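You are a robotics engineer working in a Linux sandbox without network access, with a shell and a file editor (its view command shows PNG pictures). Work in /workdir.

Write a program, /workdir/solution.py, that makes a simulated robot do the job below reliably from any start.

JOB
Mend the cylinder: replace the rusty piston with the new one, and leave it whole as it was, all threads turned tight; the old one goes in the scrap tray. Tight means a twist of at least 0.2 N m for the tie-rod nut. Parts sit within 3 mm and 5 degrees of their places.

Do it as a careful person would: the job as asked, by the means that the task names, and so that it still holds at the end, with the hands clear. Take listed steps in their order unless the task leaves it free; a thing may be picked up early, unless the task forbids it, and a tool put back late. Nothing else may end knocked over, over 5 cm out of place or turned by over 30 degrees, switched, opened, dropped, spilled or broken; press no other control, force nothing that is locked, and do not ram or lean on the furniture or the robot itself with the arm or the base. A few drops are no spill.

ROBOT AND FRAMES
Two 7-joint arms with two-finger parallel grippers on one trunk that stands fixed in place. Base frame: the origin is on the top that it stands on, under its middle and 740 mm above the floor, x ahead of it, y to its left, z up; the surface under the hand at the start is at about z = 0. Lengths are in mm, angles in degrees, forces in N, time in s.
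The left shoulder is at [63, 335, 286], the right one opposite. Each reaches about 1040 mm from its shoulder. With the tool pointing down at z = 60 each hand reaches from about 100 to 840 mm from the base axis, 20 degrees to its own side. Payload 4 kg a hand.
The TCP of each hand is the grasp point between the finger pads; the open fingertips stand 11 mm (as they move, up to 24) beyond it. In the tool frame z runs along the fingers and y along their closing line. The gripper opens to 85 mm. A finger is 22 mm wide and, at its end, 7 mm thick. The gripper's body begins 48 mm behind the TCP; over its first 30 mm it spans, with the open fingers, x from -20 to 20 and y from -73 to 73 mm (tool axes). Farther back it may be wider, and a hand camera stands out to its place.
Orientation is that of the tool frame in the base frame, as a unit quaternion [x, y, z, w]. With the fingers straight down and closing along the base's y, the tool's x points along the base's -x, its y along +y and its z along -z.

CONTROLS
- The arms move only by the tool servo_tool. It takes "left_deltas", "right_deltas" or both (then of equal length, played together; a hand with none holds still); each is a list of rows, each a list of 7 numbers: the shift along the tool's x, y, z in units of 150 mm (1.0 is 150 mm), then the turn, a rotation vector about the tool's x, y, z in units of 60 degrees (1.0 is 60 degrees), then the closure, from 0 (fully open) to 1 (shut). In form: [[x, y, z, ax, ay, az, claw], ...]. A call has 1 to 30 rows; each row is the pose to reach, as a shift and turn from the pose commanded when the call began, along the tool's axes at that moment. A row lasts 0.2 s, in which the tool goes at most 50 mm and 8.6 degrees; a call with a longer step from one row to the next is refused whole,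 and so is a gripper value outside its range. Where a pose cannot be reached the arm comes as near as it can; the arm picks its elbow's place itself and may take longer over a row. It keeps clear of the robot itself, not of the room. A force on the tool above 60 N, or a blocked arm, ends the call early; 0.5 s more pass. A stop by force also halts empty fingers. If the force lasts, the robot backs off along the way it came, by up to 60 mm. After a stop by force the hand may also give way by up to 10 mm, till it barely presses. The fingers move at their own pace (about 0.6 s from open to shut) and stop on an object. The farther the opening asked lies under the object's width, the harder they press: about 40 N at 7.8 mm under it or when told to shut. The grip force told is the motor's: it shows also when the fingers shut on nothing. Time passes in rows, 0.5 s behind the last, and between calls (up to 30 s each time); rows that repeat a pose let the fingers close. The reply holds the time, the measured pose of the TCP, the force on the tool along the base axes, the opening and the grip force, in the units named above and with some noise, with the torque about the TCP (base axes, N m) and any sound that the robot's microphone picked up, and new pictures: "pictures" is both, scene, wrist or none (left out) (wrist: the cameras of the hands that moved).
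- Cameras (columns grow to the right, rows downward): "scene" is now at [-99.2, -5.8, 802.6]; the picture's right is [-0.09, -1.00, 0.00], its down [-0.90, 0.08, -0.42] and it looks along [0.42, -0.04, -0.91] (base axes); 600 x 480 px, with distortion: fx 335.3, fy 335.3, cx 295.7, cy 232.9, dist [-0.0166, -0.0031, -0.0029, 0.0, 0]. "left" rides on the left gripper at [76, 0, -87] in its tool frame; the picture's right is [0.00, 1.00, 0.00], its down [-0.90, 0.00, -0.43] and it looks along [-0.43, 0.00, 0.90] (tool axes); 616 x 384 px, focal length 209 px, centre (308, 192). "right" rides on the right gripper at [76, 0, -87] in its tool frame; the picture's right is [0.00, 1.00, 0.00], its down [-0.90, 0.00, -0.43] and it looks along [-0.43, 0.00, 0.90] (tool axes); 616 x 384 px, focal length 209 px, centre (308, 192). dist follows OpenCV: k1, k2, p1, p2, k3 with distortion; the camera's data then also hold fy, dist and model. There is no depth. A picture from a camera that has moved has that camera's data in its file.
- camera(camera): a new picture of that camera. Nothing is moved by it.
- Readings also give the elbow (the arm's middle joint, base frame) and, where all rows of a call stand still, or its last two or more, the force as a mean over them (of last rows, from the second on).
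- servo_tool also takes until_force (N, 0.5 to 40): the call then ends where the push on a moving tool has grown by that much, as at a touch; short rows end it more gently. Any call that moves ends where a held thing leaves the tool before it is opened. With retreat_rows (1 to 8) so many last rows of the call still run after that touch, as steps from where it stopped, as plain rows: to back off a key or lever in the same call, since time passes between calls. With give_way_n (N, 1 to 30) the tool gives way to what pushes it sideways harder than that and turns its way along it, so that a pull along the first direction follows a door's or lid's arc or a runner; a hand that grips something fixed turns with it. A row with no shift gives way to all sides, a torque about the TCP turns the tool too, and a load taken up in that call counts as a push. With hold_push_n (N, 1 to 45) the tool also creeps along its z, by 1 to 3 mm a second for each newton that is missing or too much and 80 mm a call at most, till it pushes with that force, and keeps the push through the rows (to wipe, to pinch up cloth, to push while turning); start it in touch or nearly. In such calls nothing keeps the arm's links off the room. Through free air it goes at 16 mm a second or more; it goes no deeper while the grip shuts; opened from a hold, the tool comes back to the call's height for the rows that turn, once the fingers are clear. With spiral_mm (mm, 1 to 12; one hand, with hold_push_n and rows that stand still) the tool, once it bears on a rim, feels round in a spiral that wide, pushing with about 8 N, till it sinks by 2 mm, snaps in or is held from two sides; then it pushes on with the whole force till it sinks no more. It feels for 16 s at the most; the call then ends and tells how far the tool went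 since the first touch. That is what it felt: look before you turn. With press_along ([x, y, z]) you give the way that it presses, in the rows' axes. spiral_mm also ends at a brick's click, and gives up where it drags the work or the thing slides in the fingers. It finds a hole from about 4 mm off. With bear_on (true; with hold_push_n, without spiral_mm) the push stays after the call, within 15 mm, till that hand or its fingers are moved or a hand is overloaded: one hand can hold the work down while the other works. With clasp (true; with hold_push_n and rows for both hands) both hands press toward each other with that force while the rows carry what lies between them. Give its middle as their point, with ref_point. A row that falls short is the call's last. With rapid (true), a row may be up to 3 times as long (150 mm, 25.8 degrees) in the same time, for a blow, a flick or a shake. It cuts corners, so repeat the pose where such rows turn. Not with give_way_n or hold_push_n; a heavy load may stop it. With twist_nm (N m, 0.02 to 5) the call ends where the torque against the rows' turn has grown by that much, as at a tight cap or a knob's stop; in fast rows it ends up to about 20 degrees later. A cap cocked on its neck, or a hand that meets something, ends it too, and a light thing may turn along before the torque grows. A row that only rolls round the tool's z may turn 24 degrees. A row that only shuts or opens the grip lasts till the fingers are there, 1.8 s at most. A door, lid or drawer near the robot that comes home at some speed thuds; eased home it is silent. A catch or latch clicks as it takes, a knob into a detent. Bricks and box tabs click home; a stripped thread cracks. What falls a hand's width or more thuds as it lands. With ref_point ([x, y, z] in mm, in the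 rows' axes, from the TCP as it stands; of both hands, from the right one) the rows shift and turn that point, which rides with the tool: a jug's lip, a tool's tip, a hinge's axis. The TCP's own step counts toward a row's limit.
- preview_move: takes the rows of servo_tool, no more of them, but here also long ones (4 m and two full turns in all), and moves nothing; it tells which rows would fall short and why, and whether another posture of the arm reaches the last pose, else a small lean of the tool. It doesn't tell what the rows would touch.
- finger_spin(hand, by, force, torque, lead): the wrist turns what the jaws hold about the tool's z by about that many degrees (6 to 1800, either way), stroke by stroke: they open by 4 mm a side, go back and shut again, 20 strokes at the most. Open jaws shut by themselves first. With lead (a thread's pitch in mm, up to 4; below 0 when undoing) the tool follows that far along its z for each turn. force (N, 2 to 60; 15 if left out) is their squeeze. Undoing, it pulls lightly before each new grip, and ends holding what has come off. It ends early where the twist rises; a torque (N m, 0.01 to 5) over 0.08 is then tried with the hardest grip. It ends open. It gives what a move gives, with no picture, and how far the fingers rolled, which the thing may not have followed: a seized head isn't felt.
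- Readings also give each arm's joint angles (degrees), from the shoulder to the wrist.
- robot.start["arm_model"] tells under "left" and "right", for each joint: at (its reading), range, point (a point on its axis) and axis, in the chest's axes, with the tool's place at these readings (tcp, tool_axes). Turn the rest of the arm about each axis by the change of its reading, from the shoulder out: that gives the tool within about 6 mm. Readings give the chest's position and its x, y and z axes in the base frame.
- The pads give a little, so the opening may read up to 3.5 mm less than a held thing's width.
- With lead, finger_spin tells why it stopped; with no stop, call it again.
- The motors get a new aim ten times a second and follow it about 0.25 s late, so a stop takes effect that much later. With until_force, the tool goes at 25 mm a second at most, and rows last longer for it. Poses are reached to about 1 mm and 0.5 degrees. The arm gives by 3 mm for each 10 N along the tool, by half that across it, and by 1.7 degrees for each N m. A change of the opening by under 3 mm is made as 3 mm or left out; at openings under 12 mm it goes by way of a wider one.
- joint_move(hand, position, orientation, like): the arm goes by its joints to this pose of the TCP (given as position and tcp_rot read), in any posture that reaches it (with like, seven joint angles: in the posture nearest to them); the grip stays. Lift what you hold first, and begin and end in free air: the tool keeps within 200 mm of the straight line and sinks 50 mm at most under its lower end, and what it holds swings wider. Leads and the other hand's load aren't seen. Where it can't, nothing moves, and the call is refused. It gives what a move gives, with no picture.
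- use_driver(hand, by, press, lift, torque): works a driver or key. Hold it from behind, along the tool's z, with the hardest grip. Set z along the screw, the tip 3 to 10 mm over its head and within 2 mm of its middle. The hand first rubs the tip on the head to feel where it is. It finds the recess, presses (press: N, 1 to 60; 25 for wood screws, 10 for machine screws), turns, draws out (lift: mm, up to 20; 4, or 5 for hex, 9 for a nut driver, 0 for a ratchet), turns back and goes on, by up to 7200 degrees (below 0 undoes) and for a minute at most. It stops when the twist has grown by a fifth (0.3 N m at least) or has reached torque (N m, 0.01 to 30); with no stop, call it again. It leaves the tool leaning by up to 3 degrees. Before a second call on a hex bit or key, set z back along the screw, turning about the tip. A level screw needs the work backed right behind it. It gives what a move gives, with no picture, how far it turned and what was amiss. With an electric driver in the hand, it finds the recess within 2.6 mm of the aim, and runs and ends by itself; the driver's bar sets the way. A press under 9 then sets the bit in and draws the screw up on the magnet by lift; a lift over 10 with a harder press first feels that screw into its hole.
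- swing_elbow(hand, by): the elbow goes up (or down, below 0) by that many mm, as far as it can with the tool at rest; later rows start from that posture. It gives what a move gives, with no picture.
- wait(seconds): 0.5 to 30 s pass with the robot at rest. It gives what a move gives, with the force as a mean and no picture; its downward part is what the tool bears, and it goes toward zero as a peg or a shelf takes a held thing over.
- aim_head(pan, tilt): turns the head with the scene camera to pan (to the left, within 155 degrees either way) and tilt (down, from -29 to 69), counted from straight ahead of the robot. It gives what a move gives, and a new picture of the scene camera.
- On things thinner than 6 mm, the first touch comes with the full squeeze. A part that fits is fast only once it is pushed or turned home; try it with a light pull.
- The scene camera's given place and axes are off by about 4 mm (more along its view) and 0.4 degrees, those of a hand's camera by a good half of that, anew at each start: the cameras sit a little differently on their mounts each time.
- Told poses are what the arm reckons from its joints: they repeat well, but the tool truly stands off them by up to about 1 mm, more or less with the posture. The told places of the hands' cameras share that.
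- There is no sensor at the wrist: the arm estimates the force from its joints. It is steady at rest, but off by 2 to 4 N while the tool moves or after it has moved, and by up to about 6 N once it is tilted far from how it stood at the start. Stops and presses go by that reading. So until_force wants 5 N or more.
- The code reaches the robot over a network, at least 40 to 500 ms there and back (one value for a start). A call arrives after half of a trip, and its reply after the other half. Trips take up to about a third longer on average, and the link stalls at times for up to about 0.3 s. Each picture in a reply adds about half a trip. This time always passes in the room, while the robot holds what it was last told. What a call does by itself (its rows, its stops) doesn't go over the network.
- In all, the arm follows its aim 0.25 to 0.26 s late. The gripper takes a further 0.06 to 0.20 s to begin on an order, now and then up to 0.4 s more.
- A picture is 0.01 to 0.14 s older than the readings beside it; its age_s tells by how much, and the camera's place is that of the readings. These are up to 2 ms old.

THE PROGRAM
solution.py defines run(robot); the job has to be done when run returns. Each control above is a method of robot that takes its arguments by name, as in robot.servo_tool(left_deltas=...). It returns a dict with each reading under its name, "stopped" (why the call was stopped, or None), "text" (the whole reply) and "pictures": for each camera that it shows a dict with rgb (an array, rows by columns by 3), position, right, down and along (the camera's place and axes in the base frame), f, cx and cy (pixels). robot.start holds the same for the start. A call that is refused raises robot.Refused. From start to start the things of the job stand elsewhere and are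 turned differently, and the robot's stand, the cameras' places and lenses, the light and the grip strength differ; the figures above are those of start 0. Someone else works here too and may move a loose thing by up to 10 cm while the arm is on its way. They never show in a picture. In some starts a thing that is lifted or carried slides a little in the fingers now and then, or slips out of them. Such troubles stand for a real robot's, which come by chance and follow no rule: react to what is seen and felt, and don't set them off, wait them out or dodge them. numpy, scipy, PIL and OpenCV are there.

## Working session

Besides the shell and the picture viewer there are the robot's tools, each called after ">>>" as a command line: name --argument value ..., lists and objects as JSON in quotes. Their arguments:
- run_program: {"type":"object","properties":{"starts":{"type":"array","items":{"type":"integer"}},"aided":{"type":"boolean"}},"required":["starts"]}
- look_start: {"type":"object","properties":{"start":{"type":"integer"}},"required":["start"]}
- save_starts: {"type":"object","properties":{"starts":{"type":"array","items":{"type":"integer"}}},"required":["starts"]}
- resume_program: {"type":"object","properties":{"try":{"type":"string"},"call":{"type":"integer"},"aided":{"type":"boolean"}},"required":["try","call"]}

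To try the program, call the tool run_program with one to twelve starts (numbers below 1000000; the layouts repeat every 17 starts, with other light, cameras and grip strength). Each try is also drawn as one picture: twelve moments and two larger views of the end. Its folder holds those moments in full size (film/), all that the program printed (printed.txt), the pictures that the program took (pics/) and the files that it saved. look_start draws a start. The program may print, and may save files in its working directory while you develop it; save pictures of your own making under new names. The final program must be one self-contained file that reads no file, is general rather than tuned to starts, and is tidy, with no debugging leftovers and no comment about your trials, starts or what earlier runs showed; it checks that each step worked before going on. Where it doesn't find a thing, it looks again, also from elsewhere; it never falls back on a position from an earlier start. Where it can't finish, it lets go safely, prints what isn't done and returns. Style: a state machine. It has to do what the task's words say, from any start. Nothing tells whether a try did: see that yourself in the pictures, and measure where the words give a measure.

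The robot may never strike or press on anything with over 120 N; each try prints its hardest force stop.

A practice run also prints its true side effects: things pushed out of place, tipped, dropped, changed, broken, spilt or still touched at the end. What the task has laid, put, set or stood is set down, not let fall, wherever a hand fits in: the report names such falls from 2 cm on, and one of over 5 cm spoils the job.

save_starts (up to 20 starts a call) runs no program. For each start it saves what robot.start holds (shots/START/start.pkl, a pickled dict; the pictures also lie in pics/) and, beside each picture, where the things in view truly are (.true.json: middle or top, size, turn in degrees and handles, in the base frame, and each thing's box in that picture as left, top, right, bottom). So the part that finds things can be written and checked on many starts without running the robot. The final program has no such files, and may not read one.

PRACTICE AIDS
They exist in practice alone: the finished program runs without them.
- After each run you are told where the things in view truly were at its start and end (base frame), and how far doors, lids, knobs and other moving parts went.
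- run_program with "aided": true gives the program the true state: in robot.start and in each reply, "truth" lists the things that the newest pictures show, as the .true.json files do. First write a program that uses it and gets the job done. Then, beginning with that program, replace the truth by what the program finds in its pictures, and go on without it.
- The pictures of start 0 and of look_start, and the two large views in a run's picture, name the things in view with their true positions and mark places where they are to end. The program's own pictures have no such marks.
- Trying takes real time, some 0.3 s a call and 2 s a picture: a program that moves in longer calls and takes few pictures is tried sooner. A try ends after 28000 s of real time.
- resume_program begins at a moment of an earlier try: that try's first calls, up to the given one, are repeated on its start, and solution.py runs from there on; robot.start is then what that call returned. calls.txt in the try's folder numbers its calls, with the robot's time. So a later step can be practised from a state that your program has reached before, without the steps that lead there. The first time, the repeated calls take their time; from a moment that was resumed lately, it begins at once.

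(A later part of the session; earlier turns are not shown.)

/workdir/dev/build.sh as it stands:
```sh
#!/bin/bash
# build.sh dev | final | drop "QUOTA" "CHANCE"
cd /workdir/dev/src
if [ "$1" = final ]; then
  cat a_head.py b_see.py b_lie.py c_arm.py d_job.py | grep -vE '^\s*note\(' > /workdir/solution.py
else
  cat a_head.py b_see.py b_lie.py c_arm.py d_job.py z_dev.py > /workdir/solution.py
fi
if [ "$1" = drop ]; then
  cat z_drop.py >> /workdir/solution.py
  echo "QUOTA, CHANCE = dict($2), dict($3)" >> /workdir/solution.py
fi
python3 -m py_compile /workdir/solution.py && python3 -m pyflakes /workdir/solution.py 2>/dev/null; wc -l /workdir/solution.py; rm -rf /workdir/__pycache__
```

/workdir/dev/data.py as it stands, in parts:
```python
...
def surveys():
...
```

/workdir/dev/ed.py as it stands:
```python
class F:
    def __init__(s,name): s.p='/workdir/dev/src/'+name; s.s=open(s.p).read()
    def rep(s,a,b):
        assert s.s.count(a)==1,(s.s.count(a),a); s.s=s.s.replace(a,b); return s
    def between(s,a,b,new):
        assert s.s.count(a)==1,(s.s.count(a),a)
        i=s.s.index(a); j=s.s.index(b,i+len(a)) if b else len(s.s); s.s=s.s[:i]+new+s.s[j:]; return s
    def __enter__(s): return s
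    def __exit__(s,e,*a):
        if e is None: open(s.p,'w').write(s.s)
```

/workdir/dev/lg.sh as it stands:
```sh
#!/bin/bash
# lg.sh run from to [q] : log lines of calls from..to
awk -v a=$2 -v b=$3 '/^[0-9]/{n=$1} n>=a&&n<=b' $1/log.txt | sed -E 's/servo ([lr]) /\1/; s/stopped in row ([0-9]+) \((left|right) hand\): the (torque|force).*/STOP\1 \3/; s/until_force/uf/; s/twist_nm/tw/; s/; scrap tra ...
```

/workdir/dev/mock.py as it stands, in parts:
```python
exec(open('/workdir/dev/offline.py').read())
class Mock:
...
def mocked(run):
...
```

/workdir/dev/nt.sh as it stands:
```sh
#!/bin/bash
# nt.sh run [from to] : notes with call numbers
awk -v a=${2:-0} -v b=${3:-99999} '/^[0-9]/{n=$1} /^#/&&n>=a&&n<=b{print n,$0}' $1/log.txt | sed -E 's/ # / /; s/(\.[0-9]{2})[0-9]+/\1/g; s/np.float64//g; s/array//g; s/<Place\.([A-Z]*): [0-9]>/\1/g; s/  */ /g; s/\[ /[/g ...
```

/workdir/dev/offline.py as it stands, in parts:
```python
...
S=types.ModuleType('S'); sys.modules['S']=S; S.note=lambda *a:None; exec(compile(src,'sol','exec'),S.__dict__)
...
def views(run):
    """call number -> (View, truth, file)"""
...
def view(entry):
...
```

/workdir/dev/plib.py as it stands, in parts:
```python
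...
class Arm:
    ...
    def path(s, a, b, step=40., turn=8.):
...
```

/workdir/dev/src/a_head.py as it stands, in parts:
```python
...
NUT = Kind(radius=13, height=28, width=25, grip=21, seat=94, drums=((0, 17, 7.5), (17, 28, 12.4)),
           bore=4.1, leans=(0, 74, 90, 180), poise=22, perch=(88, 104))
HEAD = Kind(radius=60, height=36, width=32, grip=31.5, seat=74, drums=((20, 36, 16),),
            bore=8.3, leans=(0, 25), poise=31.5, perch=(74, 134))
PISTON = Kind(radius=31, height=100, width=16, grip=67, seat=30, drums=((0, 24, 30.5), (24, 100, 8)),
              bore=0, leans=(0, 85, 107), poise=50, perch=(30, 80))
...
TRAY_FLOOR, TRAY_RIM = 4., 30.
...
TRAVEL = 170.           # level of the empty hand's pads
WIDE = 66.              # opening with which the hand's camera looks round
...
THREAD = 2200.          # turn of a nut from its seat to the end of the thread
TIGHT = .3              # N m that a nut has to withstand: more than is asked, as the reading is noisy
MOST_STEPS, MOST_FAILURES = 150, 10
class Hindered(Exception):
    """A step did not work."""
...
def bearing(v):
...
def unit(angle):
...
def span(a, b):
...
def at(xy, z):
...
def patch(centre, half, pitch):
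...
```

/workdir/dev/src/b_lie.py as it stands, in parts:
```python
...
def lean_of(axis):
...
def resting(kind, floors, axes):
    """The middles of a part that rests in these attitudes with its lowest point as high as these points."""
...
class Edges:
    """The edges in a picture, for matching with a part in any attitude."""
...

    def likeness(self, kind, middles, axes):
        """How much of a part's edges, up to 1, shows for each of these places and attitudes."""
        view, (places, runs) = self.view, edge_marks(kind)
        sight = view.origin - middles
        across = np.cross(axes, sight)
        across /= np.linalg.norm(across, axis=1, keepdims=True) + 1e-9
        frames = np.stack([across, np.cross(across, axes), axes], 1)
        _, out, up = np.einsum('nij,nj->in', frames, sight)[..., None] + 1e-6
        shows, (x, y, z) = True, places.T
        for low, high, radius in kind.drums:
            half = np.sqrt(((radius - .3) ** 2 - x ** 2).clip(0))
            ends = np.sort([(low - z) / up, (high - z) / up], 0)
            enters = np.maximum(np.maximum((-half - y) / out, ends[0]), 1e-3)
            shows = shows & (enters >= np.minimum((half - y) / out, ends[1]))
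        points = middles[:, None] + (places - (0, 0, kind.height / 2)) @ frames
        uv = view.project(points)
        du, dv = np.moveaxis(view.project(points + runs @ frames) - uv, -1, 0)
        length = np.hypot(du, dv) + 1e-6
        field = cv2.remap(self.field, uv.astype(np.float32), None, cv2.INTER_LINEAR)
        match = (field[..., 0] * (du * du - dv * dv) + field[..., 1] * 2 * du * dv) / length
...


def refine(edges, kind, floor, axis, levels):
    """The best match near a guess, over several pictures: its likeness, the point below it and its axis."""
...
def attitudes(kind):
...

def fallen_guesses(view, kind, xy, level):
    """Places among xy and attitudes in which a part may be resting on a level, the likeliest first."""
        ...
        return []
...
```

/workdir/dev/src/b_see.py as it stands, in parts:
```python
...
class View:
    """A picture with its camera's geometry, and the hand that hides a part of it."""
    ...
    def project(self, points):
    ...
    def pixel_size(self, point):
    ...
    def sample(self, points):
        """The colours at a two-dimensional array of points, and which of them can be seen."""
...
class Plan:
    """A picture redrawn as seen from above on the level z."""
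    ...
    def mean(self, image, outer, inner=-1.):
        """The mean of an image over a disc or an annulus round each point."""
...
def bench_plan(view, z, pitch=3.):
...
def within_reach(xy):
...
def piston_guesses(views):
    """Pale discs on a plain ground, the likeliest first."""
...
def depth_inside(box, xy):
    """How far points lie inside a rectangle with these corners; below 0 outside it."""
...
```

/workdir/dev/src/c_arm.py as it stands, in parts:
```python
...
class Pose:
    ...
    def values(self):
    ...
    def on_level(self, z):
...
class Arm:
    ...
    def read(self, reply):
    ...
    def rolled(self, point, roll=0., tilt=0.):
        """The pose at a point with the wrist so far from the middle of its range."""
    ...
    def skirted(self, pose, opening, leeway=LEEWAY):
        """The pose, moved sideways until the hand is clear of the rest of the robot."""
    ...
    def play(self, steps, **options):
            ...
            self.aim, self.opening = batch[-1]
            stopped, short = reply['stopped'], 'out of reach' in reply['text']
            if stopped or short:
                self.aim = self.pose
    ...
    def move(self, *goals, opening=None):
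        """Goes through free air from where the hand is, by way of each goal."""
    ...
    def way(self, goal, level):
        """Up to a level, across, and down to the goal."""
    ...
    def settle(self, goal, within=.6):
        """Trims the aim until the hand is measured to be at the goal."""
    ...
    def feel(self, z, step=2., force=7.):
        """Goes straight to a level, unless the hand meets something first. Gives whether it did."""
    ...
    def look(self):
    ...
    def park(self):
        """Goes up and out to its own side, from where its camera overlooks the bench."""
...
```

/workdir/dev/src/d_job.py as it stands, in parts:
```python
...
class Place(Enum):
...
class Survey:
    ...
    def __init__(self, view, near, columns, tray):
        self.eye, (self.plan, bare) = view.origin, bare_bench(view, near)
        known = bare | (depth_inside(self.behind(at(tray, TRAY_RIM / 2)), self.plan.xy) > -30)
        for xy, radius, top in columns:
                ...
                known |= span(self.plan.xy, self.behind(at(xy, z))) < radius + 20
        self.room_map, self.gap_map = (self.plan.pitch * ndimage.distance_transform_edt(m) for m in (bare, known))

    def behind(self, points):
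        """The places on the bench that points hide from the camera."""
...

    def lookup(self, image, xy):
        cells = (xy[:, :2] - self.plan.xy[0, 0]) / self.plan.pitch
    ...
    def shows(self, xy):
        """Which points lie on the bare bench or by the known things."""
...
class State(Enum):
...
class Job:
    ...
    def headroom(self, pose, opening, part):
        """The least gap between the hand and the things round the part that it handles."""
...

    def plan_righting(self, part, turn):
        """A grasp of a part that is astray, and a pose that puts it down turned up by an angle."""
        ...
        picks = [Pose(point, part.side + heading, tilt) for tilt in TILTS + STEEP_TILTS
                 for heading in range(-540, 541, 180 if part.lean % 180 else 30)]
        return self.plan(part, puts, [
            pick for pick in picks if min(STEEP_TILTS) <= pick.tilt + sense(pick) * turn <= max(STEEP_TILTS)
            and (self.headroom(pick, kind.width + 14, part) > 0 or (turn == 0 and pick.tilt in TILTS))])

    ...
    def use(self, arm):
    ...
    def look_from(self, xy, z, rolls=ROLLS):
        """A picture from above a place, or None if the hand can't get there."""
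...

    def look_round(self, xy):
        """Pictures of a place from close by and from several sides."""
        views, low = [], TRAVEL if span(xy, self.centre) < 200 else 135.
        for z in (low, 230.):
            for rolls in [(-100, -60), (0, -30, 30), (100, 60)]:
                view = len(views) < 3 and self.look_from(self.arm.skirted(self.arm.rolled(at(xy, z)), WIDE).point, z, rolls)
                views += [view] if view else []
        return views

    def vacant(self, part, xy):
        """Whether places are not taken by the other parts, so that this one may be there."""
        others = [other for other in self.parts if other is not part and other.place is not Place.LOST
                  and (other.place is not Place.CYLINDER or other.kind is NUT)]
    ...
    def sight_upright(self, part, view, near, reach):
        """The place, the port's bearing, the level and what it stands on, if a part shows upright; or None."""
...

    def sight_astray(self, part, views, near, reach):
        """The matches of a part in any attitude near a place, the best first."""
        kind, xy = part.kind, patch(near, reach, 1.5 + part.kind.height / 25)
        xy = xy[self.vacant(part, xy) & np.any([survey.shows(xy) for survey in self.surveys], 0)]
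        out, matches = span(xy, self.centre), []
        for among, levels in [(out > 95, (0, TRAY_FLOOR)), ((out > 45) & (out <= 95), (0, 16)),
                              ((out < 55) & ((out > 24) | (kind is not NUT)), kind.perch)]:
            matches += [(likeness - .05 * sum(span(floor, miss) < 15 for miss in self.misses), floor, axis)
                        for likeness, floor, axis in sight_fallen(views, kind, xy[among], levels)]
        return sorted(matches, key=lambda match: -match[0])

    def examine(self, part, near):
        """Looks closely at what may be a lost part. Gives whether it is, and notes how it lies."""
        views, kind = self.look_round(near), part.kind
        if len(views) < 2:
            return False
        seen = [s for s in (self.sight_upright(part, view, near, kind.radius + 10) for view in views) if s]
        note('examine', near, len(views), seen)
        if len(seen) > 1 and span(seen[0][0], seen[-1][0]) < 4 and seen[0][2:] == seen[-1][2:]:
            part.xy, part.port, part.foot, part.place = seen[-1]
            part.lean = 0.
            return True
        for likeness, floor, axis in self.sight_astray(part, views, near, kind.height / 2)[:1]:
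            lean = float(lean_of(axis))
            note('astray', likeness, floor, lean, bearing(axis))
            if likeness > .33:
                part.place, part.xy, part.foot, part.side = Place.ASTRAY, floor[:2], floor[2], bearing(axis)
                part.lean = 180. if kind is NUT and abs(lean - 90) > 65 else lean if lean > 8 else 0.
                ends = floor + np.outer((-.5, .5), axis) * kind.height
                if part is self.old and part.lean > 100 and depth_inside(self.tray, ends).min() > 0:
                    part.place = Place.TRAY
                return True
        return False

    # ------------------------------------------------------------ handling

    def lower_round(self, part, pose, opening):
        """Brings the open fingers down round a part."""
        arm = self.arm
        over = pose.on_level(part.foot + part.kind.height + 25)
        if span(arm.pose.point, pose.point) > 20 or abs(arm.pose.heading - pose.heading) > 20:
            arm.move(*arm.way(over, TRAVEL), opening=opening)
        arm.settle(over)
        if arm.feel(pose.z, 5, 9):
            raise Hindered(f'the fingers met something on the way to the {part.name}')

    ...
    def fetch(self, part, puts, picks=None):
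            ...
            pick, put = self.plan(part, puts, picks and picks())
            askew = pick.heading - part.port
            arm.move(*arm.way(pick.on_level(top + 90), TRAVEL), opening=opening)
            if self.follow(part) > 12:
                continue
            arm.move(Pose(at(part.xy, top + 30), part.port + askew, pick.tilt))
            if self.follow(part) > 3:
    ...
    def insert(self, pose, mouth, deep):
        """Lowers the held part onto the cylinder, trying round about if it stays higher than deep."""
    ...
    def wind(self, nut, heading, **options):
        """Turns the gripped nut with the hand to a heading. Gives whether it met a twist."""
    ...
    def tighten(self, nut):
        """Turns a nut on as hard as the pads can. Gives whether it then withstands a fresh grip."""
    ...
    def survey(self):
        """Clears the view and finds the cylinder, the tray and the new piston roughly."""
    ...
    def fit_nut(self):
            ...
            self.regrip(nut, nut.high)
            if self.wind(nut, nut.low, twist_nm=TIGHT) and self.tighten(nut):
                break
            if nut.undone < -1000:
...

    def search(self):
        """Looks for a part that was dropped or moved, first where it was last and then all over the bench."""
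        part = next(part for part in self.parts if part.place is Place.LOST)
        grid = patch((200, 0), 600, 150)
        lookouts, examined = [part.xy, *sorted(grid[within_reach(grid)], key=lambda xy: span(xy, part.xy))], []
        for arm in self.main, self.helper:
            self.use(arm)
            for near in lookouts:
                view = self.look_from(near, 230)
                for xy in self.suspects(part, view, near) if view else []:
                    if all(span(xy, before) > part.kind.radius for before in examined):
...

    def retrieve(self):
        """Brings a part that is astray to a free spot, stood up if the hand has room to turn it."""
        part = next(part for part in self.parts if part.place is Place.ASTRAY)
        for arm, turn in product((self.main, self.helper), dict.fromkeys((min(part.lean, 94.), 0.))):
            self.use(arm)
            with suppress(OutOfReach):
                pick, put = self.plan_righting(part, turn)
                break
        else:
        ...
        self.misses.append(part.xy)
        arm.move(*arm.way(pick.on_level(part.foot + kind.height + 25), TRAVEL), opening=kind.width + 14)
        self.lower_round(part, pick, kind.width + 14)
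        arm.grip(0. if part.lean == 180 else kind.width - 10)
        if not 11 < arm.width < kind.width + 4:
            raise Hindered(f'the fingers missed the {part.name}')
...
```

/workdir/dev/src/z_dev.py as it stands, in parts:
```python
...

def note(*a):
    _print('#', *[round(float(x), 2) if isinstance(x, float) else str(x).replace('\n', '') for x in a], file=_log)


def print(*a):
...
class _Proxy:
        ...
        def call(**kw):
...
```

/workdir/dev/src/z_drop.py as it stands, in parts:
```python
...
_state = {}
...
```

```bash
cd /workdir; W=170 dev/lg.sh runs/023_start87 1080 1098 q | grep -v "^  T" | tail -16; python3 - <<'E'
import cv2,numpy as np,glob
fs=sorted(glob.glob('/workdir/runs/023_start87/pics/8[01]*_left.png'))[:2]
print(fs); cv2.imwrite('/tmp/a.png',np.hstack([cv2.imread(f) for f in fs]))
E
```

```text
1087 t2608.2 l n=1 o=43 p 115.3 180 146.2 h-30 t-12.4 c0.1 F -4.2 -0.3 0 Mz 0 w 43.7 0 q -52 -20 -89 136 -25 59 11  
1088 t2610.6 luf=9 n=7 o=43 p 115.3 180 121 h-30.1 t-12.1 c0.1 F -3.1 -2 3.6 Mz 0.04 w 43.7 0.3 q -61 -23 -97 139 -30 54 17 STOP7 force
# PRINT _fit_nut_logged: the fingers met something on the way to the nut
1089 t2612 l n=2 o=53 p 114 179.3 120.7 h-30 t-12.3 c-0.1 F -4.8 -4.3 -0.6 Mz -0.02 w 52.3 0.1 q -61 -23 -97 139 -30 54 17  
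1090 t2613.6 l n=3 o=53 p 115.1 180 170 h-29.9 t-12 c-0.1 F -4 -1.3 -0.5 Mz -0.33 w 52.3 0.2 q -41 -18 -79 134 -21 63 6  
# STATE FIT_NUT
1091 t2614.6 l n=1 o=53 p 115.1 180.2 147 h-30 t-12.3 c0 F -3.1 -2.3 2.3 Mz -0.06 w 52.3 0.2 q -52 -19 -89 136 -24 58 10  
1092 t2616.6 luf=9 n=7 o=53 p 114.8 180.4 131 h-29.9 t-12.3 c0.2 F -5 0 -0.1 Mz 0.05 w 52.3 0 q -58 -21 -95 138 -27 55 14 STOP5 force
# PRINT _fit_nut_logged: the fingers met something on the way to the nut
1093 t2618 l n=2 o=61 p 115.3 179.5 131.1 h-29.9 t-12.1 c0.2 F -5.5 -1.2 -0.4 Mz -0.13 w 61.7 0 q -57 -21 -94 138 -27 55 13  
1094 t2619.3 l n=2 o=61 p 116.1 180.2 170.3 h-29.8 t-11.9 c0 F -3.7 -2.2 -1.6 Mz -0.39 w 61.7 0 q -41 -17 -80 134 -21 63 5  
# STATE FIT_NUT
1095 t2620.3 l n=1 o=61 p 114.7 180.5 147 h-29.9 t-12.1 c0.2 F -3.5 -1.4 2.4 Mz -0.01 w 61.7 0 q -51 -19 -89 136 -23 58 8  
1096 t2621.4 l n=1 o=61 p 114.6 180.5 147 h-29.8 t-12 c0.1 F -4 -1.5 2.3 Mz -0.01 w 61.7 0.2 q -51 -18 -89 137 -23 58 8  
1097 t2622.4 l n=1 o=61 p 114.6 179.5 147 h-29.8 t-12 c0.1 F -2.8 -0.8 2.5 Mz -0.07 w 61.7 0 q -51 -19 -90 136 -24 58 8  
1098 t2623.4 l n=1 o=61 p 115.6 180.1 147.2 h-29.8 t-12 c0.1 F -2.9 -1.6 1.7 Mz -0.2 w 61.7 0.2 q -51 -19 -90 137 -23 58 9  
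[]Traceback (most recent call last):
  File "<stdin>", line 3, in <module>
    return _nx.concatenate(arrs, 1, dtype=dtype, casting=casting)
           ~~~~~~~~~~~~~~~^^^^^^^^^^^^^^^^^^^^^^^^^^^^^^^^^^^^^^^
ValueError: need at least one array to concatenate
```

View /tmp/a.png

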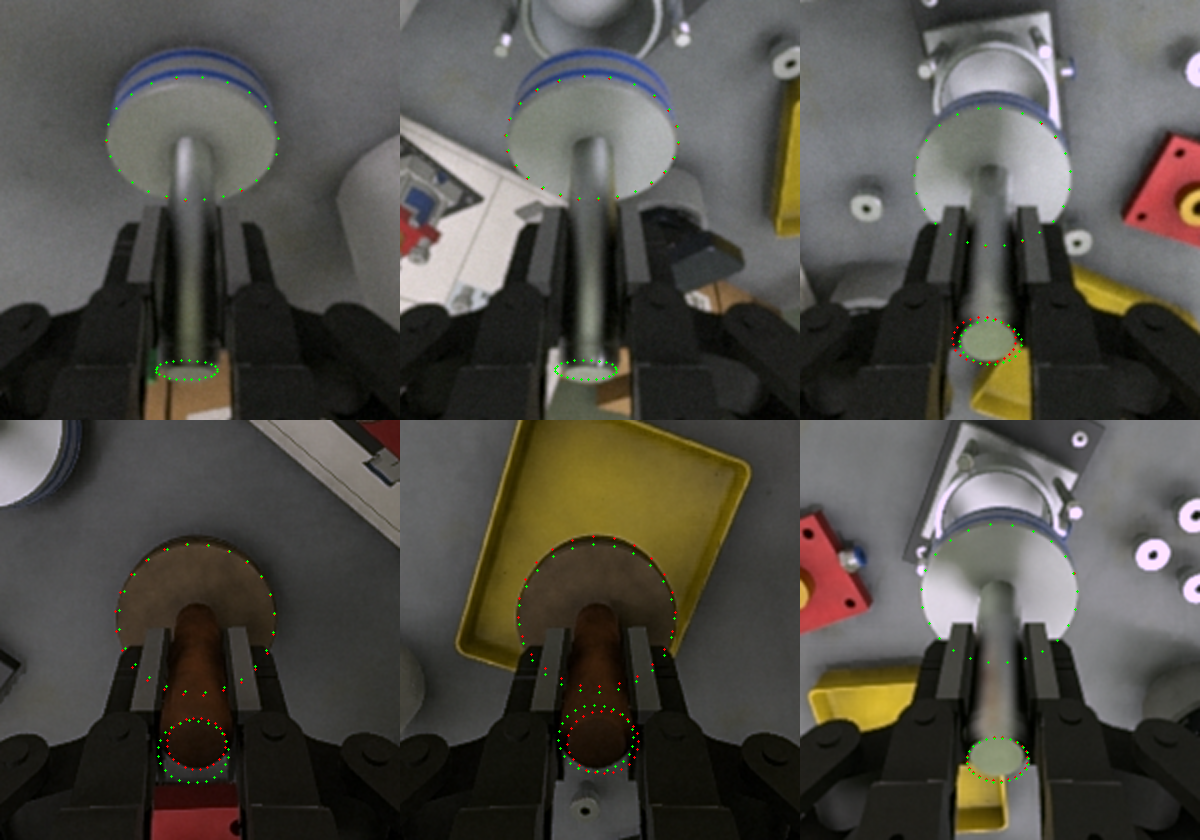

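```bash
cd /workdir; W=170 dev/lg.sh runs/023_start87 1080 1086 q | grep -v "^  T" | tail -16; cat > dev/pic.py <<'E'
# pic.py run call... : the pictures of those log calls side by side in /tmp/a.png
import sys; exec(open('/workdir/dev/offline.py').read())
V=views(sys.argv[1]); ims=[]
for k in sys.argv[2:]:
    im=cv2.imread(V[int(k)][0]); im=cv2.resize(im,(616,384)); cv2.putText(im,k,(5,20),0,.7,(0,255,0),2); ims.append(im)
while len(ims)%2: ims.append(0*ims[0])
cv2.imwrite('/tmp/a.png',np.vstack([np.hstack(ims[i:i+2]) for i in range(0,len(ims),2)]))
E
python3 dev/pic.py runs/023_start87 810 812
```

```text
1080 t2596.5 l n=2 o=34 p 177.2 242.2 114.6 h8.5 t-21.9 c-0.1 F -5.9 -0.8 -1.4 Mz -0.03 w 34.3 0.1 q -112 -31 -104 137 -32 63 26  
1081 t2598 l n=3 o=34 p 177.5 242.4 169.9 h8.6 t-21.6 c-0.2 F -2.2 -0.2 -1.9 Mz -0.28 w 34.3 0 q -99 -23 -92 131 -23 72 15  
# STATE FIT_NUT
1082 t2600.4 l n=8 o=34 p 114.6 180.1 147.7 h-29.6 t-12.4 c0.1 F -2.7 -4.3 1.7 Mz -0.04 w 34.3 0 q -52 -21 -88 136 -25 59 12  
1083 t2601.5 l n=1 o=34 p 115.5 179.9 146.9 h-29.5 t-12.3 c-0 F -4.2 -4.3 1.5 Mz -0.13 w 34.3 0 q -52 -21 -88 136 -25 59 12  
1084 t2604.3 luf=9 n=7 o=34 p 115.4 179.8 115.7 h-29.5 t-12.3 c-0 F -3.2 -1.1 3.4 Mz -0.06 w 34.3 0 q -63 -25 -98 140 -32 54 19 STOP7 force
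# PRINT _fit_nut_logged: the fingers met something on the way to the nut
1085 t2605.7 l n=2 o=43 p 115.2 179.4 115.6 h-29.6 t-12.3 c-0.1 F -3.9 -2.6 0.7 Mz -0.07 w 43.2 0 q -63 -25 -98 140 -32 54 20  
1086 t2607.2 l n=3 o=43 p 115.2 180.4 170.1 h-29.5 t-12.1 c-0.1 F -2.5 -1.8 -2.4 Mz -0.18 w 43.7 0 q -42 -19 -79 134 -22 64 8  
# STATE FIT_NUT
```

View /tmp/a.png

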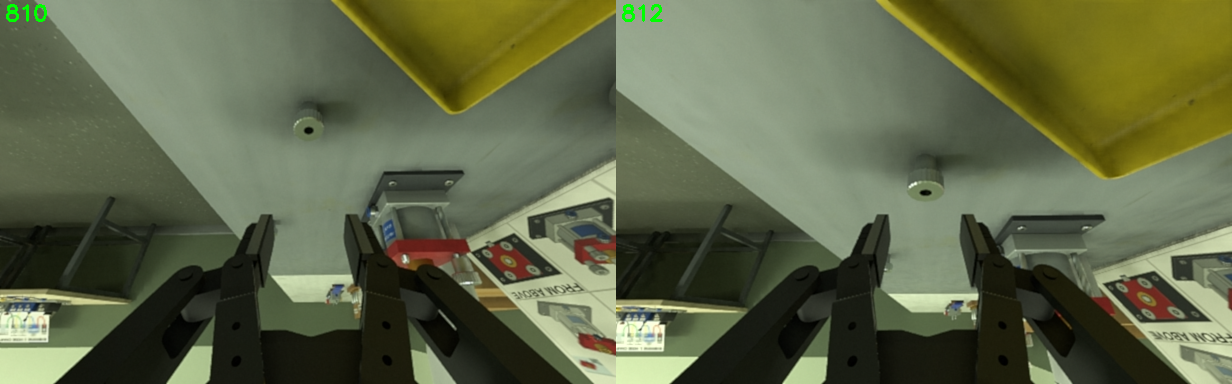

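```bash
cd /workdir; dev/nt.sh runs/023_start88 | grep -v "STATE\|suspects\|examine.*\[\]\|astray 0\.[012]" | head -30; grep -A1 "^# DROP" -n runs/023_start88/log.txt | head -0; echo; dev/nt.sh runs/023_start91 | grep -v "STATE\|suspects\|examine.*\[\]\|astray 0\.[012]" | head -8;  awk '/STATE RETRIEVE/{c++} c==1' runs/023_start91/log.txt | cut -c1-200 | head; echo;  dev/nt.sh runs/023_start85 | grep  "astray 0\.[3-9]\|PRINT\|righting"
```

```text
28 calibrated [-0.59 -3.15 3.53 -0.23 -0.05 -0.03] [253.96 38.83] 0.18 0.18 -179.82
71 DROP nut
72 PRINT remove_nut: the part has slipped out of the fingers
83 astray 0.53 [415.24 249.47 1.12] 76.38 -159.4
85 righting 76.38 76.38 [407.97 246.73 18.12 200.6 -22 0 ] [121.96 -117.17 21 193.77 54.38 0 ]
90 DROP nut
91 PRINT retrieve: the part has slipped out of the fingers
105 examine [170.75 -41.01] 3 [(([181.86, -55.3 ]), 0.0, 0.0, BENCH)]
105 astray 0.43 [172.35 -42.32 1.16] 74.67 -64.14
107 righting 74.67 0.0 [175.72 -49.27 18.16 115.86 0 0 ] [373.96 110.83 21 -65.46 0 0 ]
112 DROP nut
113 PRINT retrieve: the part has slipped out of the fingers
463 PRINT search: the nut is not to be found
777 PRINT search: the nut is not to be found
781 PRINT search: the arm falls short
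1130 PRINT search: the nut is not to be found
1134 PRINT search: the arm falls short
1180 astray 0.41 [228.17 71.41 93.22] 24.93 -169.16
1183 righting 180.0 94.0 [228.17 71.41 118.22 70.84 -32 0 ] [361.96 206.83 21 20.64 62 0 ]
1187 PRINT retrieve: the nut is stuck
1188 PRINT recover: the part has slipped out of the fingers
1194 PRINT Not done: SEARCH

28 calibrated [-1.27 2.34 0.82 -0.03 -0.15 -0.06] [203.98 38.82] -0.2 0.09 179.8
113 DROP nut
114 PRINT remove_nut: the part has slipped out of the fingers
147 astray 0.51 [66.75 6.64 0.15] 74.07 -94.32
150 PRINT retrieve: neither hand gets at the nut
158 PRINT retrieve: neither hand gets at the nut
166 PRINT retrieve: neither hand gets at the nut
174 PRINT retrieve: neither hand gets at the nut
# STATE RETRIEVE
148 preview r  n=7 o=85 ok
149 t352.2 servo r  n=29 o=85 p 280.2 -539.7 392.0 h-0.1 t-0.1 c-0.0 F 0.9 1.1 -2.4 Mz -0.09 w 85.1 0.0 q -19 -2 23 90 1 91 42  
150 t354.2 joint r  p 280.5 -539.4 391.9 h0.0 t-0.1 c-0.1 F 0.4 -0.3 -1.9 Mz -0.05 w 85.1 0.2 q -37 -1 5 90 0 91 43  
# PRINT retrieve: neither hand gets at the nut
151 t355.3 servo l  n=2 o=85 p 279.5 540.2 389.6 h0.1 t0.2 c-0.1 F 0.6 -1.0 0.2 Mz 0.18 w 85.1 0.1 q -35 -1 8 90 0 90 43  
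152 t356.1 servo l  n=1 o=85 p 279.5 540.1 389.6 h0.1 t0.2 c-0.1 F 0.6 -1.1 0.2 Mz 0.18 w 85.1 0.1 q -35 -1 8 90 0 90 43  

69 PRINT remove_nut: the part has slipped out of the fingers
204 astray 0.42 [349.06 -368.72 0.01] 3.34 -174.37
206 righting 180.0 0.0 [349.06 -368.72 25.01 -24.37 22 0 ] [158.39 -2.69 21 46.48 22 0 ]
212 PRINT retrieve: the part has slipped out of the fingers
643 PRINT search: the nut is not to be found
647 PRINT search: the arm falls short
684 astray 0.62 [223.11 -76.53 92.12] 14.79 -85.24
686 righting 180.0 94.0 [223.11 -76.53 117.12 -55.24 -32 0 ] [362.39 -242.69 21 -102.17 62 0 ]
694 PRINT retrieve: the nut is stuck
695 PRINT recover: the part has slipped out of the fingers
1038 PRINT search: the nut is not to be found
1405 PRINT search: the nut is not to be found
1800 astray 0.31 [237.32 -532.88 0 ] 73.97 100.49
1806 PRINT search: the nut is not to be found
2227 PRINT search: the nut is not to be found
2232 PRINT Not done: SEARCH
```

```bash
cd /workdir; cat > /tmp/p3.py <<'E'
import sys; sys.path.insert(0,'/workdir/dev')
from ed import F
with F('d_job.py') as f:
    f.between("        known = bare | (depth_inside(self.behind","        self.room_map, self.gap_map","""        by_tray = depth_inside(self.behind(at(tray, TRAY_RIM / 2)), self.plan.xy) > -30
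        known = bare | by_tray | self.hidden_by(columns, 20)
""")
    f.rep('''    def lookup(self, image, xy):''','''    def hidden_by(self, columns, margin):
        return np.any([span(self.plan.xy, self.behind(at(xy, z))) < radius + margin
                       for xy, radius, top in columns for z in np.linspace(0, top, 5)], 0)

    def changes(self, view, columns):
        """How plainly and where things other than these have turned up, by a new picture from the same place."""
        plan = bench_plan(view, 0)
        change = cv2.GaussianBlur(np.log((plan.rgb + 12) / (self.plan.rgb + 12)), (0, 0), .8)
        change = abs(change - cv2.GaussianBlur(change, (0, 0), 8)).mean(-1)
        change /= 1 + 10 * ndimage.maximum_filter(np.hypot(*self.plan.slopes).mean(-1), 3)
        watched = plan.seen & self.plan.seen & (self.gap_map > 3) & ~self.hidden_by(columns, 0)
        return plan.peaks(plan.mean(change * watched, 14) * within_reach(plan.xy), .02, 70, 4)

    def lookup(self, image, xy):''')
E
python3 /tmp/p3.py; cat > /tmp/t3.py <<'E'
exec(open('/workdir/dev/mock.py').read())
import glob
rows=[]
for run in sorted(glob.glob('runs/022_*')):
    V=views(run); ks=[k for k in sorted(V) if 'scene' in V[k][0]]
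    if len(ks)<2: continue
    j=mocked(run); s=j.surveys[0]; v=view(V[ks[-1]])
    pk=S.Plan.peaks; store={}
    def peaks(self,score,least,apart,most): store['s']=score; return pk(self,score,.008,apart,12)
    S.Plan.peaks=peaks; P=s.changes(v,j.columns()[:2]); S.Plan.peaks=pk
    T={}
    for k in sorted(V)[-15:]:
        for t in V[k][1]:
            if 'tray' not in t['name']: T[tuple(t['centre'])]=t['name'].split()[-1][0]
    T[tuple(S.at(j.new.xy,0))]='was'
    def name(xy):
        c=min(T,key=lambda c:S.span(c,xy)); return '%s%d'%(T[c],S.span(c,xy)) if S.span(c,xy)<70 else '??%s'%xy.round()
    print(run[-2:],*['%.3f:%s'%(a,name(b)) for a,b in P])
    print('    missed',[(n,np.array(c)) for c,n in T.items() if min(S.span(c,b) for a,b in P)>45])
    im=S.bench_plan(v,0).rgb.clip(0,255); rows.append(np.vstack([im[::-1,::-1][90:300],np.dstack([store['s']*4000]*3).clip(0,255)[::-1,::-1][90:300]]))
cv2.imwrite('/tmp/a.png',np.hstack(rows[:4])[...,::-1].astype(np.uint8))
E
python3 /tmp/t3.py
```

```text
68 0.336:p21 0.246:h44 0.213:n13 0.185:p39 0.126:p42 0.124:was14 0.091:??[461. -30.] 0.083:??[ 449. -234.] 0.058:p51 0.052:??[ 446. -306.] 0.050:??[434. 108.] 0.048:??[ 458. -102.]
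    missed [('n', array([ 320., -144.,   12.])), ('n', array([ 349., -161.,   12.])), ('n', array([ 331., -113.,   14.]))]
69 0.315:h16 0.250:p20 0.210:p10 0.206:n4 0.122:n16 0.108:n22 0.105:h54 0.087:was30 0.069:??[353. 195.] 0.063:n20 0.059:h62 0.055:p62
    missed []
74 0.321:h9 0.251:p43 0.196:was24 0.187:n13 0.164:n9 0.117:p31 0.109:h61 0.079:p52 0.076:??[ 329. -105.] 0.073:??[332.  -6.] 0.071:p48 0.042:??[218. 258.]
    missed [('n', array([284.,  89.,  14.])), ('n', array([274.,  65.,  14.]))]
81 0.303:p18 0.294:h10 0.197:n5 0.165:n2 0.116:was11 0.075:n12 0.073:h60 0.071:p59 0.071:??[  -7. -258.] 0.056:??[  47. -213.] 0.055:h64 0.047:p52
    missed [('n', array([262.,  79.,  12.]))]
83 0.368:h23 0.353:p53 0.300:p16 0.247:n11 0.224:n12 0.216:n5 0.183:n18 0.162:h53 0.146:was17 0.132:??[128. 471.] 0.101:h50 0.090:??[ 65. 504.]
    missed [('p', array([193., -47.,  87.]))]
84 0.298:h25 0.239:p37 0.224:n6 0.220:p42 0.184:p9 0.133:n13 0.129:was7 0.109:n1 0.082:h61 0.076:??[389.  57.] 0.068:p57 0.065:??[320. 342.]
    missed [('n', array([446., -33.,  11.]))]
```

View /tmp/a.png

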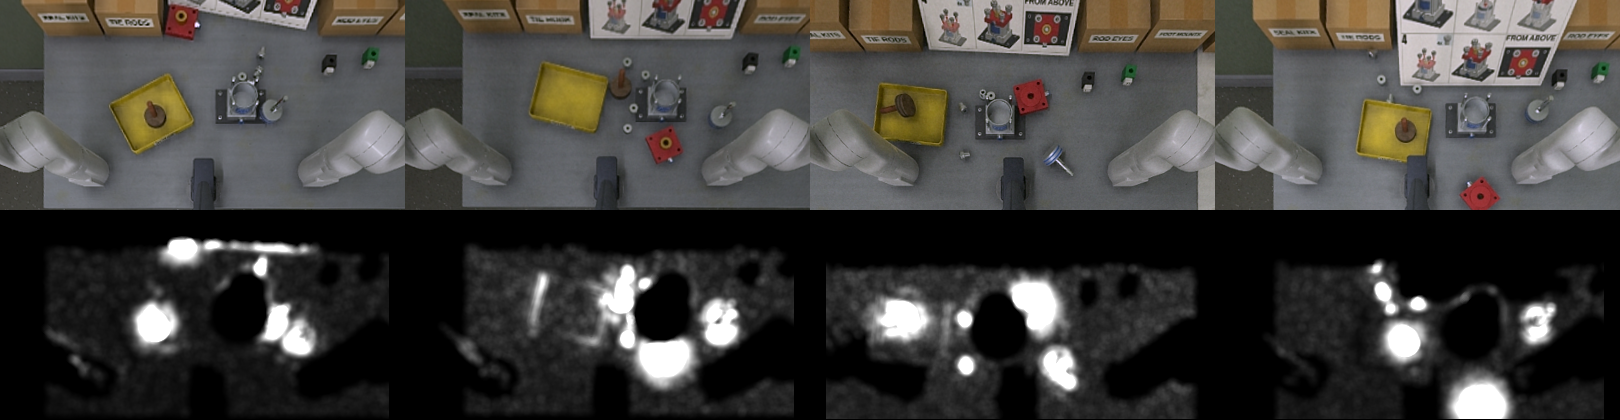

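```bash
cd /workdir; cat > /tmp/p4.py <<'E'
import sys; sys.path.insert(0,'/workdir/dev')
from ed import F
with F('b_lie.py') as f:
    f.between('def fallen_guesses(','','''def fallen_guesses(views, kind, xy, level):
    """Places among xy and attitudes in which a part may be resting on a level, the likeliest first."""
    edges, floors = [Edges(view, 1.) for view in views], at(xy, level)
    for each in edges:
        floors = floors[each.busy(floors + (0, 0, kind.width / 2), kind.width)] if len(floors) else floors
    found, kept = [], []
    for axis in attitudes(kind) if len(floors) else []:
        axes = np.tile(axis, (len(floors), 1))
        scores = sum(each.likeness(kind, resting(kind, floors, axes), axes) for each in edges)
        found += [(scores[k], floors[k], axis) for k in np.argsort(scores)[-30:]]
    for _, floor, axis in sorted(found, key=lambda f: -f[0]):
        if len(kept) < 10 and all(span(floor, f) > kind.height / 5 or axis @ a < .8 for f, a in kept):
            kept.append((floor, axis))
    return kept


def sight_fallen(views, kind, xy, levels, rusty):
    """Matches of a part of the right colour that rests among xy: likeness, the point below it and its axis."""
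    edges = [Edges(view, .5) for view in views]
    for guess in fallen_guesses(views, kind, xy, np.mean(levels)):
        likeness, floor, axis = refine(edges, kind, *guess, levels)
        core = resting(kind, floor, axis) + np.outer(np.linspace(-.4, .4, 9), axis) * kind.height
        rgb = np.median([view.sample(core[None])[0][0] / np.median(view.rgb) for view in views], (0, 1))
        note('tint', round(likeness, 2), floor.round(), rgb) if likeness > .28 else None
        if {NUT: rgb.min() > max(.4, .5 * rgb.max()), PISTON: (rgb[0] > 1.25 * rgb[2]) == rusty, HEAD: True}[kind]:
            yield likeness, floor, axis
''')
    f.rep('''    def likeness(self, kind''','''    def busy(self, points, size):
        """Which points have edges round them, within a square of that size."""
        side = int(size / self.view.pixel_size(points.mean(0)))
        uv = self.view.project(points)[None].astype(np.float32)
        return cv2.remap(cv2.blur(self.field[..., 2], (side, side)), uv, None, cv2.INTER_NEAREST)[0] > .15

    def likeness(self, kind''')
with F('d_job.py') as f:
    f.rep('''        watched = plan.seen & self.plan.seen & (self.gap_map > 3) & ~self.hidden_by(columns, 0)
        return plan.peaks(plan.mean(change * watched, 14) * within_reach(plan.xy), .02, 70, 4)
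''','''        watched = ndimage.binary_dilation(self.gap_map > 6, iterations=7) & ~self.hidden_by(columns, 5)
        return plan.peaks(plan.mean(change * (watched & plan.seen & self.plan.seen), 14), .06, 50, 4)
''')
    f.between('    def sight_astray(self','    # ------------------------------------------------------------ handling','''    def sight_astray(self, part, views, near, reach):
        """The best match of a part in any attitude near a place: likeness, the point below it and its axis."""
        kind, xy = part.kind, patch(near, reach, 1.5 + part.kind.height / 25)
        xy = xy[self.vacant(part, xy) & np.any([survey.shows(xy) for survey in self.surveys], 0)]
        out, matches = span(xy, self.centre), [(0., None, None)]
        for among, levels in [(out > 95, (0, TRAY_FLOOR)), ((out > 45) & (out <= 95), (0, 16)),
                              ((out < 55) & ((out > 24) | (kind is not NUT)), kind.perch)]:
            matches += [(likeness - .05 * sum(span(floor, miss) < 15 for miss in self.misses), floor, axis)
                        for likeness, floor, axis in sight_fallen(views, kind, xy[among], levels, part is self.old)
                        if self.vacant(part, floor)]
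        return max(matches, key=lambda match: match[0])

    def examine(self, part, near, reach, least):
        """Looks for a lost part closely round a place. Gives whether it is there, and notes how it lies."""
        views, kind = self.look_round(near), part.kind
        seen = [s for s in (self.sight_upright(part, view, near, reach + 50) for view in views) if s]
        note('examine', near, len(views), seen)
        if len(seen) > 1 and span(seen[0][0], seen[-1][0]) < 4 and seen[0][2:] == seen[-1][2:]:
            (part.xy, part.port, part.foot, part.place), part.lean = seen[-1], 0.
            return True
        if len(views) < 2:
            return False
        likeness, floor, axis = self.sight_astray(part, views, near, reach)
        note('astray', likeness, floor, floor is not None and (lean_of(axis), bearing(axis)))
        if likeness > .8 * least and reach > kind.height / 2 and (likeness < least or span(floor, near) > 35):
            return self.examine(part, floor[:2], kind.height / 2, least)
        if likeness < least:
            return False
        lean, ends = float(lean_of(axis)), floor + np.outer((-.5, .5), axis) * kind.height
        scrapped = part is self.old and lean > 100 and depth_inside(self.tray, ends).min() > 0
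        part.place = Place.TRAY if scrapped else Place.ASTRAY
        part.xy, part.foot, part.side = floor[:2], floor[2], bearing(axis)
        part.lean = 180. if kind is NUT and abs(lean - 90) > 65 else lean if lean > 8 else 0.
        return True

    def suspects(self, part):
        """Places where a lost part may be, with how far round to look and how like it a thing must be."""
        yield part.xy, 60, .36
        for arm in self.arms:
            arm.park()
        self.arm = None
        views = [View(self.robot.camera(camera='scene')['pictures']['scene'])] + [arm.look() for arm in self.arms]
        changes = [c for survey, view in zip(self.surveys, views) for c in survey.changes(view, self.columns(part))]
        note('changes', *[(round(c[0], 2), c[1].round()) for c in changes])
        tried = []
        for _, xy in sorted(changes, key=lambda c: -c[0]):
            if within_reach(xy) and all(span(xy, before) > 40 for before in tried):
                tried.append(xy)
                yield xy, 30 + part.kind.height / 2, .3
        ring = self.centre + 100 * unit(np.arange(0, 360, 60) + 20 * self.failures)
        for xy in sorted([self.centre, *ring], key=lambda xy: span(xy, part.xy)):
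            yield xy, 60, .36
        if part is self.new:
            for xy in piston_guesses(views)[:4]:
                yield xy, 60, .36

''')
    f.between('    def search(self):','    def retrieve(self):','''    def search(self):
        """Looks for a part that was dropped or moved."""
        part = next(part for part in self.parts if part.place is Place.LOST)
        for near, reach, least in self.suspects(part):
            self.use(next((arm for arm in (self.main, self.helper) if 150 < span(near, arm.base) < 700), self.main))
            if self.examine(part, near, reach, least):
                return
        raise Hindered(f'the {part.name} is not to be found')

''')
    f.between('    def look_round(self','    def vacant(self','''    def look_round(self, xy):
        """Pictures of a place from several sides, and from as near by as the hand gets."""
        arm, views = self.arm, []
        inward = unit(bearing(self.centre - xy))
        for shift, z in [(0, 135. if span(xy, self.centre) > 200 else TRAVEL), (50, TRAVEL), (100, 200.), (150, 230.)]:
            above = arm.skirted(arm.rolled(at(xy + shift * inward, z)), WIDE).point
            for rolls in [(-100, -60), (0, -30, 30), (100, 60)]:
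                view = len(views) < 3 and self.look_from(above, z, rolls)
                views += [view] if view else []
        return views

''')
    # retrieve: any heading will do for moving a nut
    f.rep("    def plan_righting(self, part, turn):","    def plan_righting(self, part, turn, step):")
    f.rep("range(-540, 541, 180 if part.lean % 180 else 30)","range(-540, 541, step)")
    f.rep('''        for arm, turn in product((self.main, self.helper), dict.fromkeys((min(part.lean, 94.), 0.))):
            self.use(arm)
            with suppress(OutOfReach):
                pick, put = self.plan_righting(part, turn)
''','''        step = 180 if part.lean % 180 else 30
        ways = dict.fromkeys([(min(part.lean, 94.), step), (0., step), (0., step if part.kind is PISTON else 30)])
        for arm, (turn, step) in product((self.main, self.helper), ways):
            self.use(arm)
            with suppress(OutOfReach):
                pick, put = self.plan_righting(part, turn, step)
''')
    f.rep('''        arm.move(*arm.way(pick.on_level(part.foot + kind.height + 25), TRAVEL), opening=kind.width + 14)
        self.lower_round(part, pick, kind.width + 14)
''','''        self.lower_round(part, pick, kind.width + 17)
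''')
    f.rep("self.headroom(pick, kind.width + 14, part) > 0","self.headroom(pick, kind.width + 17, part) > 0")
    f.rep("if not 11 < arm.width < kind.width + 4:","if not 11 < arm.width < kind.width + 10:")
    f.rep('''        if span(arm.pose.point, pose.point) > 20 or abs(arm.pose.heading - pose.heading) > 20:
            arm.move(*arm.way(over, TRAVEL), opening=opening)
        arm.settle(over)
        if arm.feel(pose.z, 5, 9):
''','''        if span(arm.pose.point, pose.point) > 20 or abs(arm.pose.values - pose.values)[3:].max() > 10:
            arm.move(*arm.way(over, TRAVEL), opening=opening)
        elif arm.opening != opening or arm.pose.z > over.z + 20:
            arm.move(over, opening=opening)
        arm.settle(over)
        if arm.feel(pose.z, 5, 9) and arm.pose.z > pose.z + 3:
''')
    f.rep('''            askew = pick.heading - part.port
            arm.move(*arm.way(pick.on_level(top + 90), TRAVEL), opening=opening)
''','''            askew, close = pick.heading - part.port, top + 30 + 2 * max(0, -pick.tilt)
            arm.move(*arm.way(pick.on_level(close + 60), TRAVEL), opening=opening)
''')
    f.rep("at(part.xy, top + 30), part.port","at(part.xy, close), part.port")
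    f.rep('''            if self.wind(nut, nut.low, twist_nm=TIGHT) and self.tighten(nut):
''','''            near_seat = nut.undone < SEATED + nut.high - nut.low
            twisted = self.wind(nut, nut.low, twist_nm=TIGHT if near_seat else 3 * TIGHT)
            if twisted and nut.undone < SEATED and self.tighten(nut):
''')
with F('a_head.py') as f:
    f.rep("TIGHT = .3 ","SEATED = 60.            # turn off its seat within which a nut may already be tight\nTIGHT = .3 ")
E
python3 /tmp/p4.py; sed -i "s/^        note('tint', round(likeness, 2), floor.round(), rgb) if likeness > .28 else None/        note(*(('tint', round(likeness, 2), floor.round(), rgb) if likeness > .28 else ()))/" dev/src/b_lie.py; python3 - <<'E'
import sys; sys.path.insert(0,'/workdir/dev')
from ed import F
with F('z_dev.py') as f:
    f.rep("def note(*a):\n","def note(*a):\n    if not a: return\n")
E
dev/build.sh dev; W=200 dev/lg.sh runs/023_start88 777 781 q
```

```text
1720 /workdir/solution.py
777 preview l  n=6 o=66 SHORT left hand would fall short: row 2, 3, 4, 5, 6 (row 2: joint 4 at its end (1 is at the shoulder); short by 29 mm and 30 degrees; another posture of
# PRINT search: the nut is not to be found
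778 t1685.4 l n=2 o=75 p 199.7 -449.7 230.7 h-79.9 t22.3 c-0.2 F -0.6 0.2 -1.5 Mz -0.02 w 75.2 0.1 q -92 -61 -127 27 -50 78 14  
779 t1686.4 l n=1 o=75 p 199.7 -449.7 230.7 h-79.9 t22.3 c-0.2 F -0.7 0.1 -1.5 Mz -0.02 w 75.2 0 q -92 -61 -127 27 -50 78 14  
# STATE SEARCH
780 preview l  n=14 o=85 SHORT left hand would fall short: row 1 (row 1: joint 4 at its end (1 is at the shoulder); short by 7 mm and 0 degrees; another posture of the arm reach
781 t1688.7 l n=30 o=85 p 183 -282.4 268.1 h-80 t10.5 c-0.3 F -0.5 -0.3 -0.2 Mz -0.02 w 85.3 0 q -80 -45 -123 58 -41 82 26  left hand out of reach, approached as far as the arm can: row 6 (row 6: the 
# PRINT search: the arm falls short
```

```bash
cd /workdir; cat > /tmp/p5.py <<'E'
import sys; sys.path.insert(0,'/workdir/dev')
from ed import F
with F('c_arm.py') as f:
    f.rep('''            stopped, short = reply['stopped'], 'out of reach' in reply['text']
''','''            stopped = reply['stopped']
            short = 'out of reach' in reply['text'] and np.linalg.norm(self.pose.values - self.aim.values) > 4
''')
with F('z_drop.py') as f:
    f.s+='''
_next = Job.next_state


def _next_state(self):
    state = _next(self)
    if _state and not any(_state['left'].values()) and state not in (State.SEARCH, State.RETRIEVE):
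        return State.DONE
    return state


Job.next_state = _next_state
MOST_FAILURES = 6
'''
E
python3 /tmp/p5.py; dev/build.sh drop "nut=3, piston=0, head=0" "nut=.6, piston=.5, head=.5"
```

```text
1758 /workdir/solution.py
```

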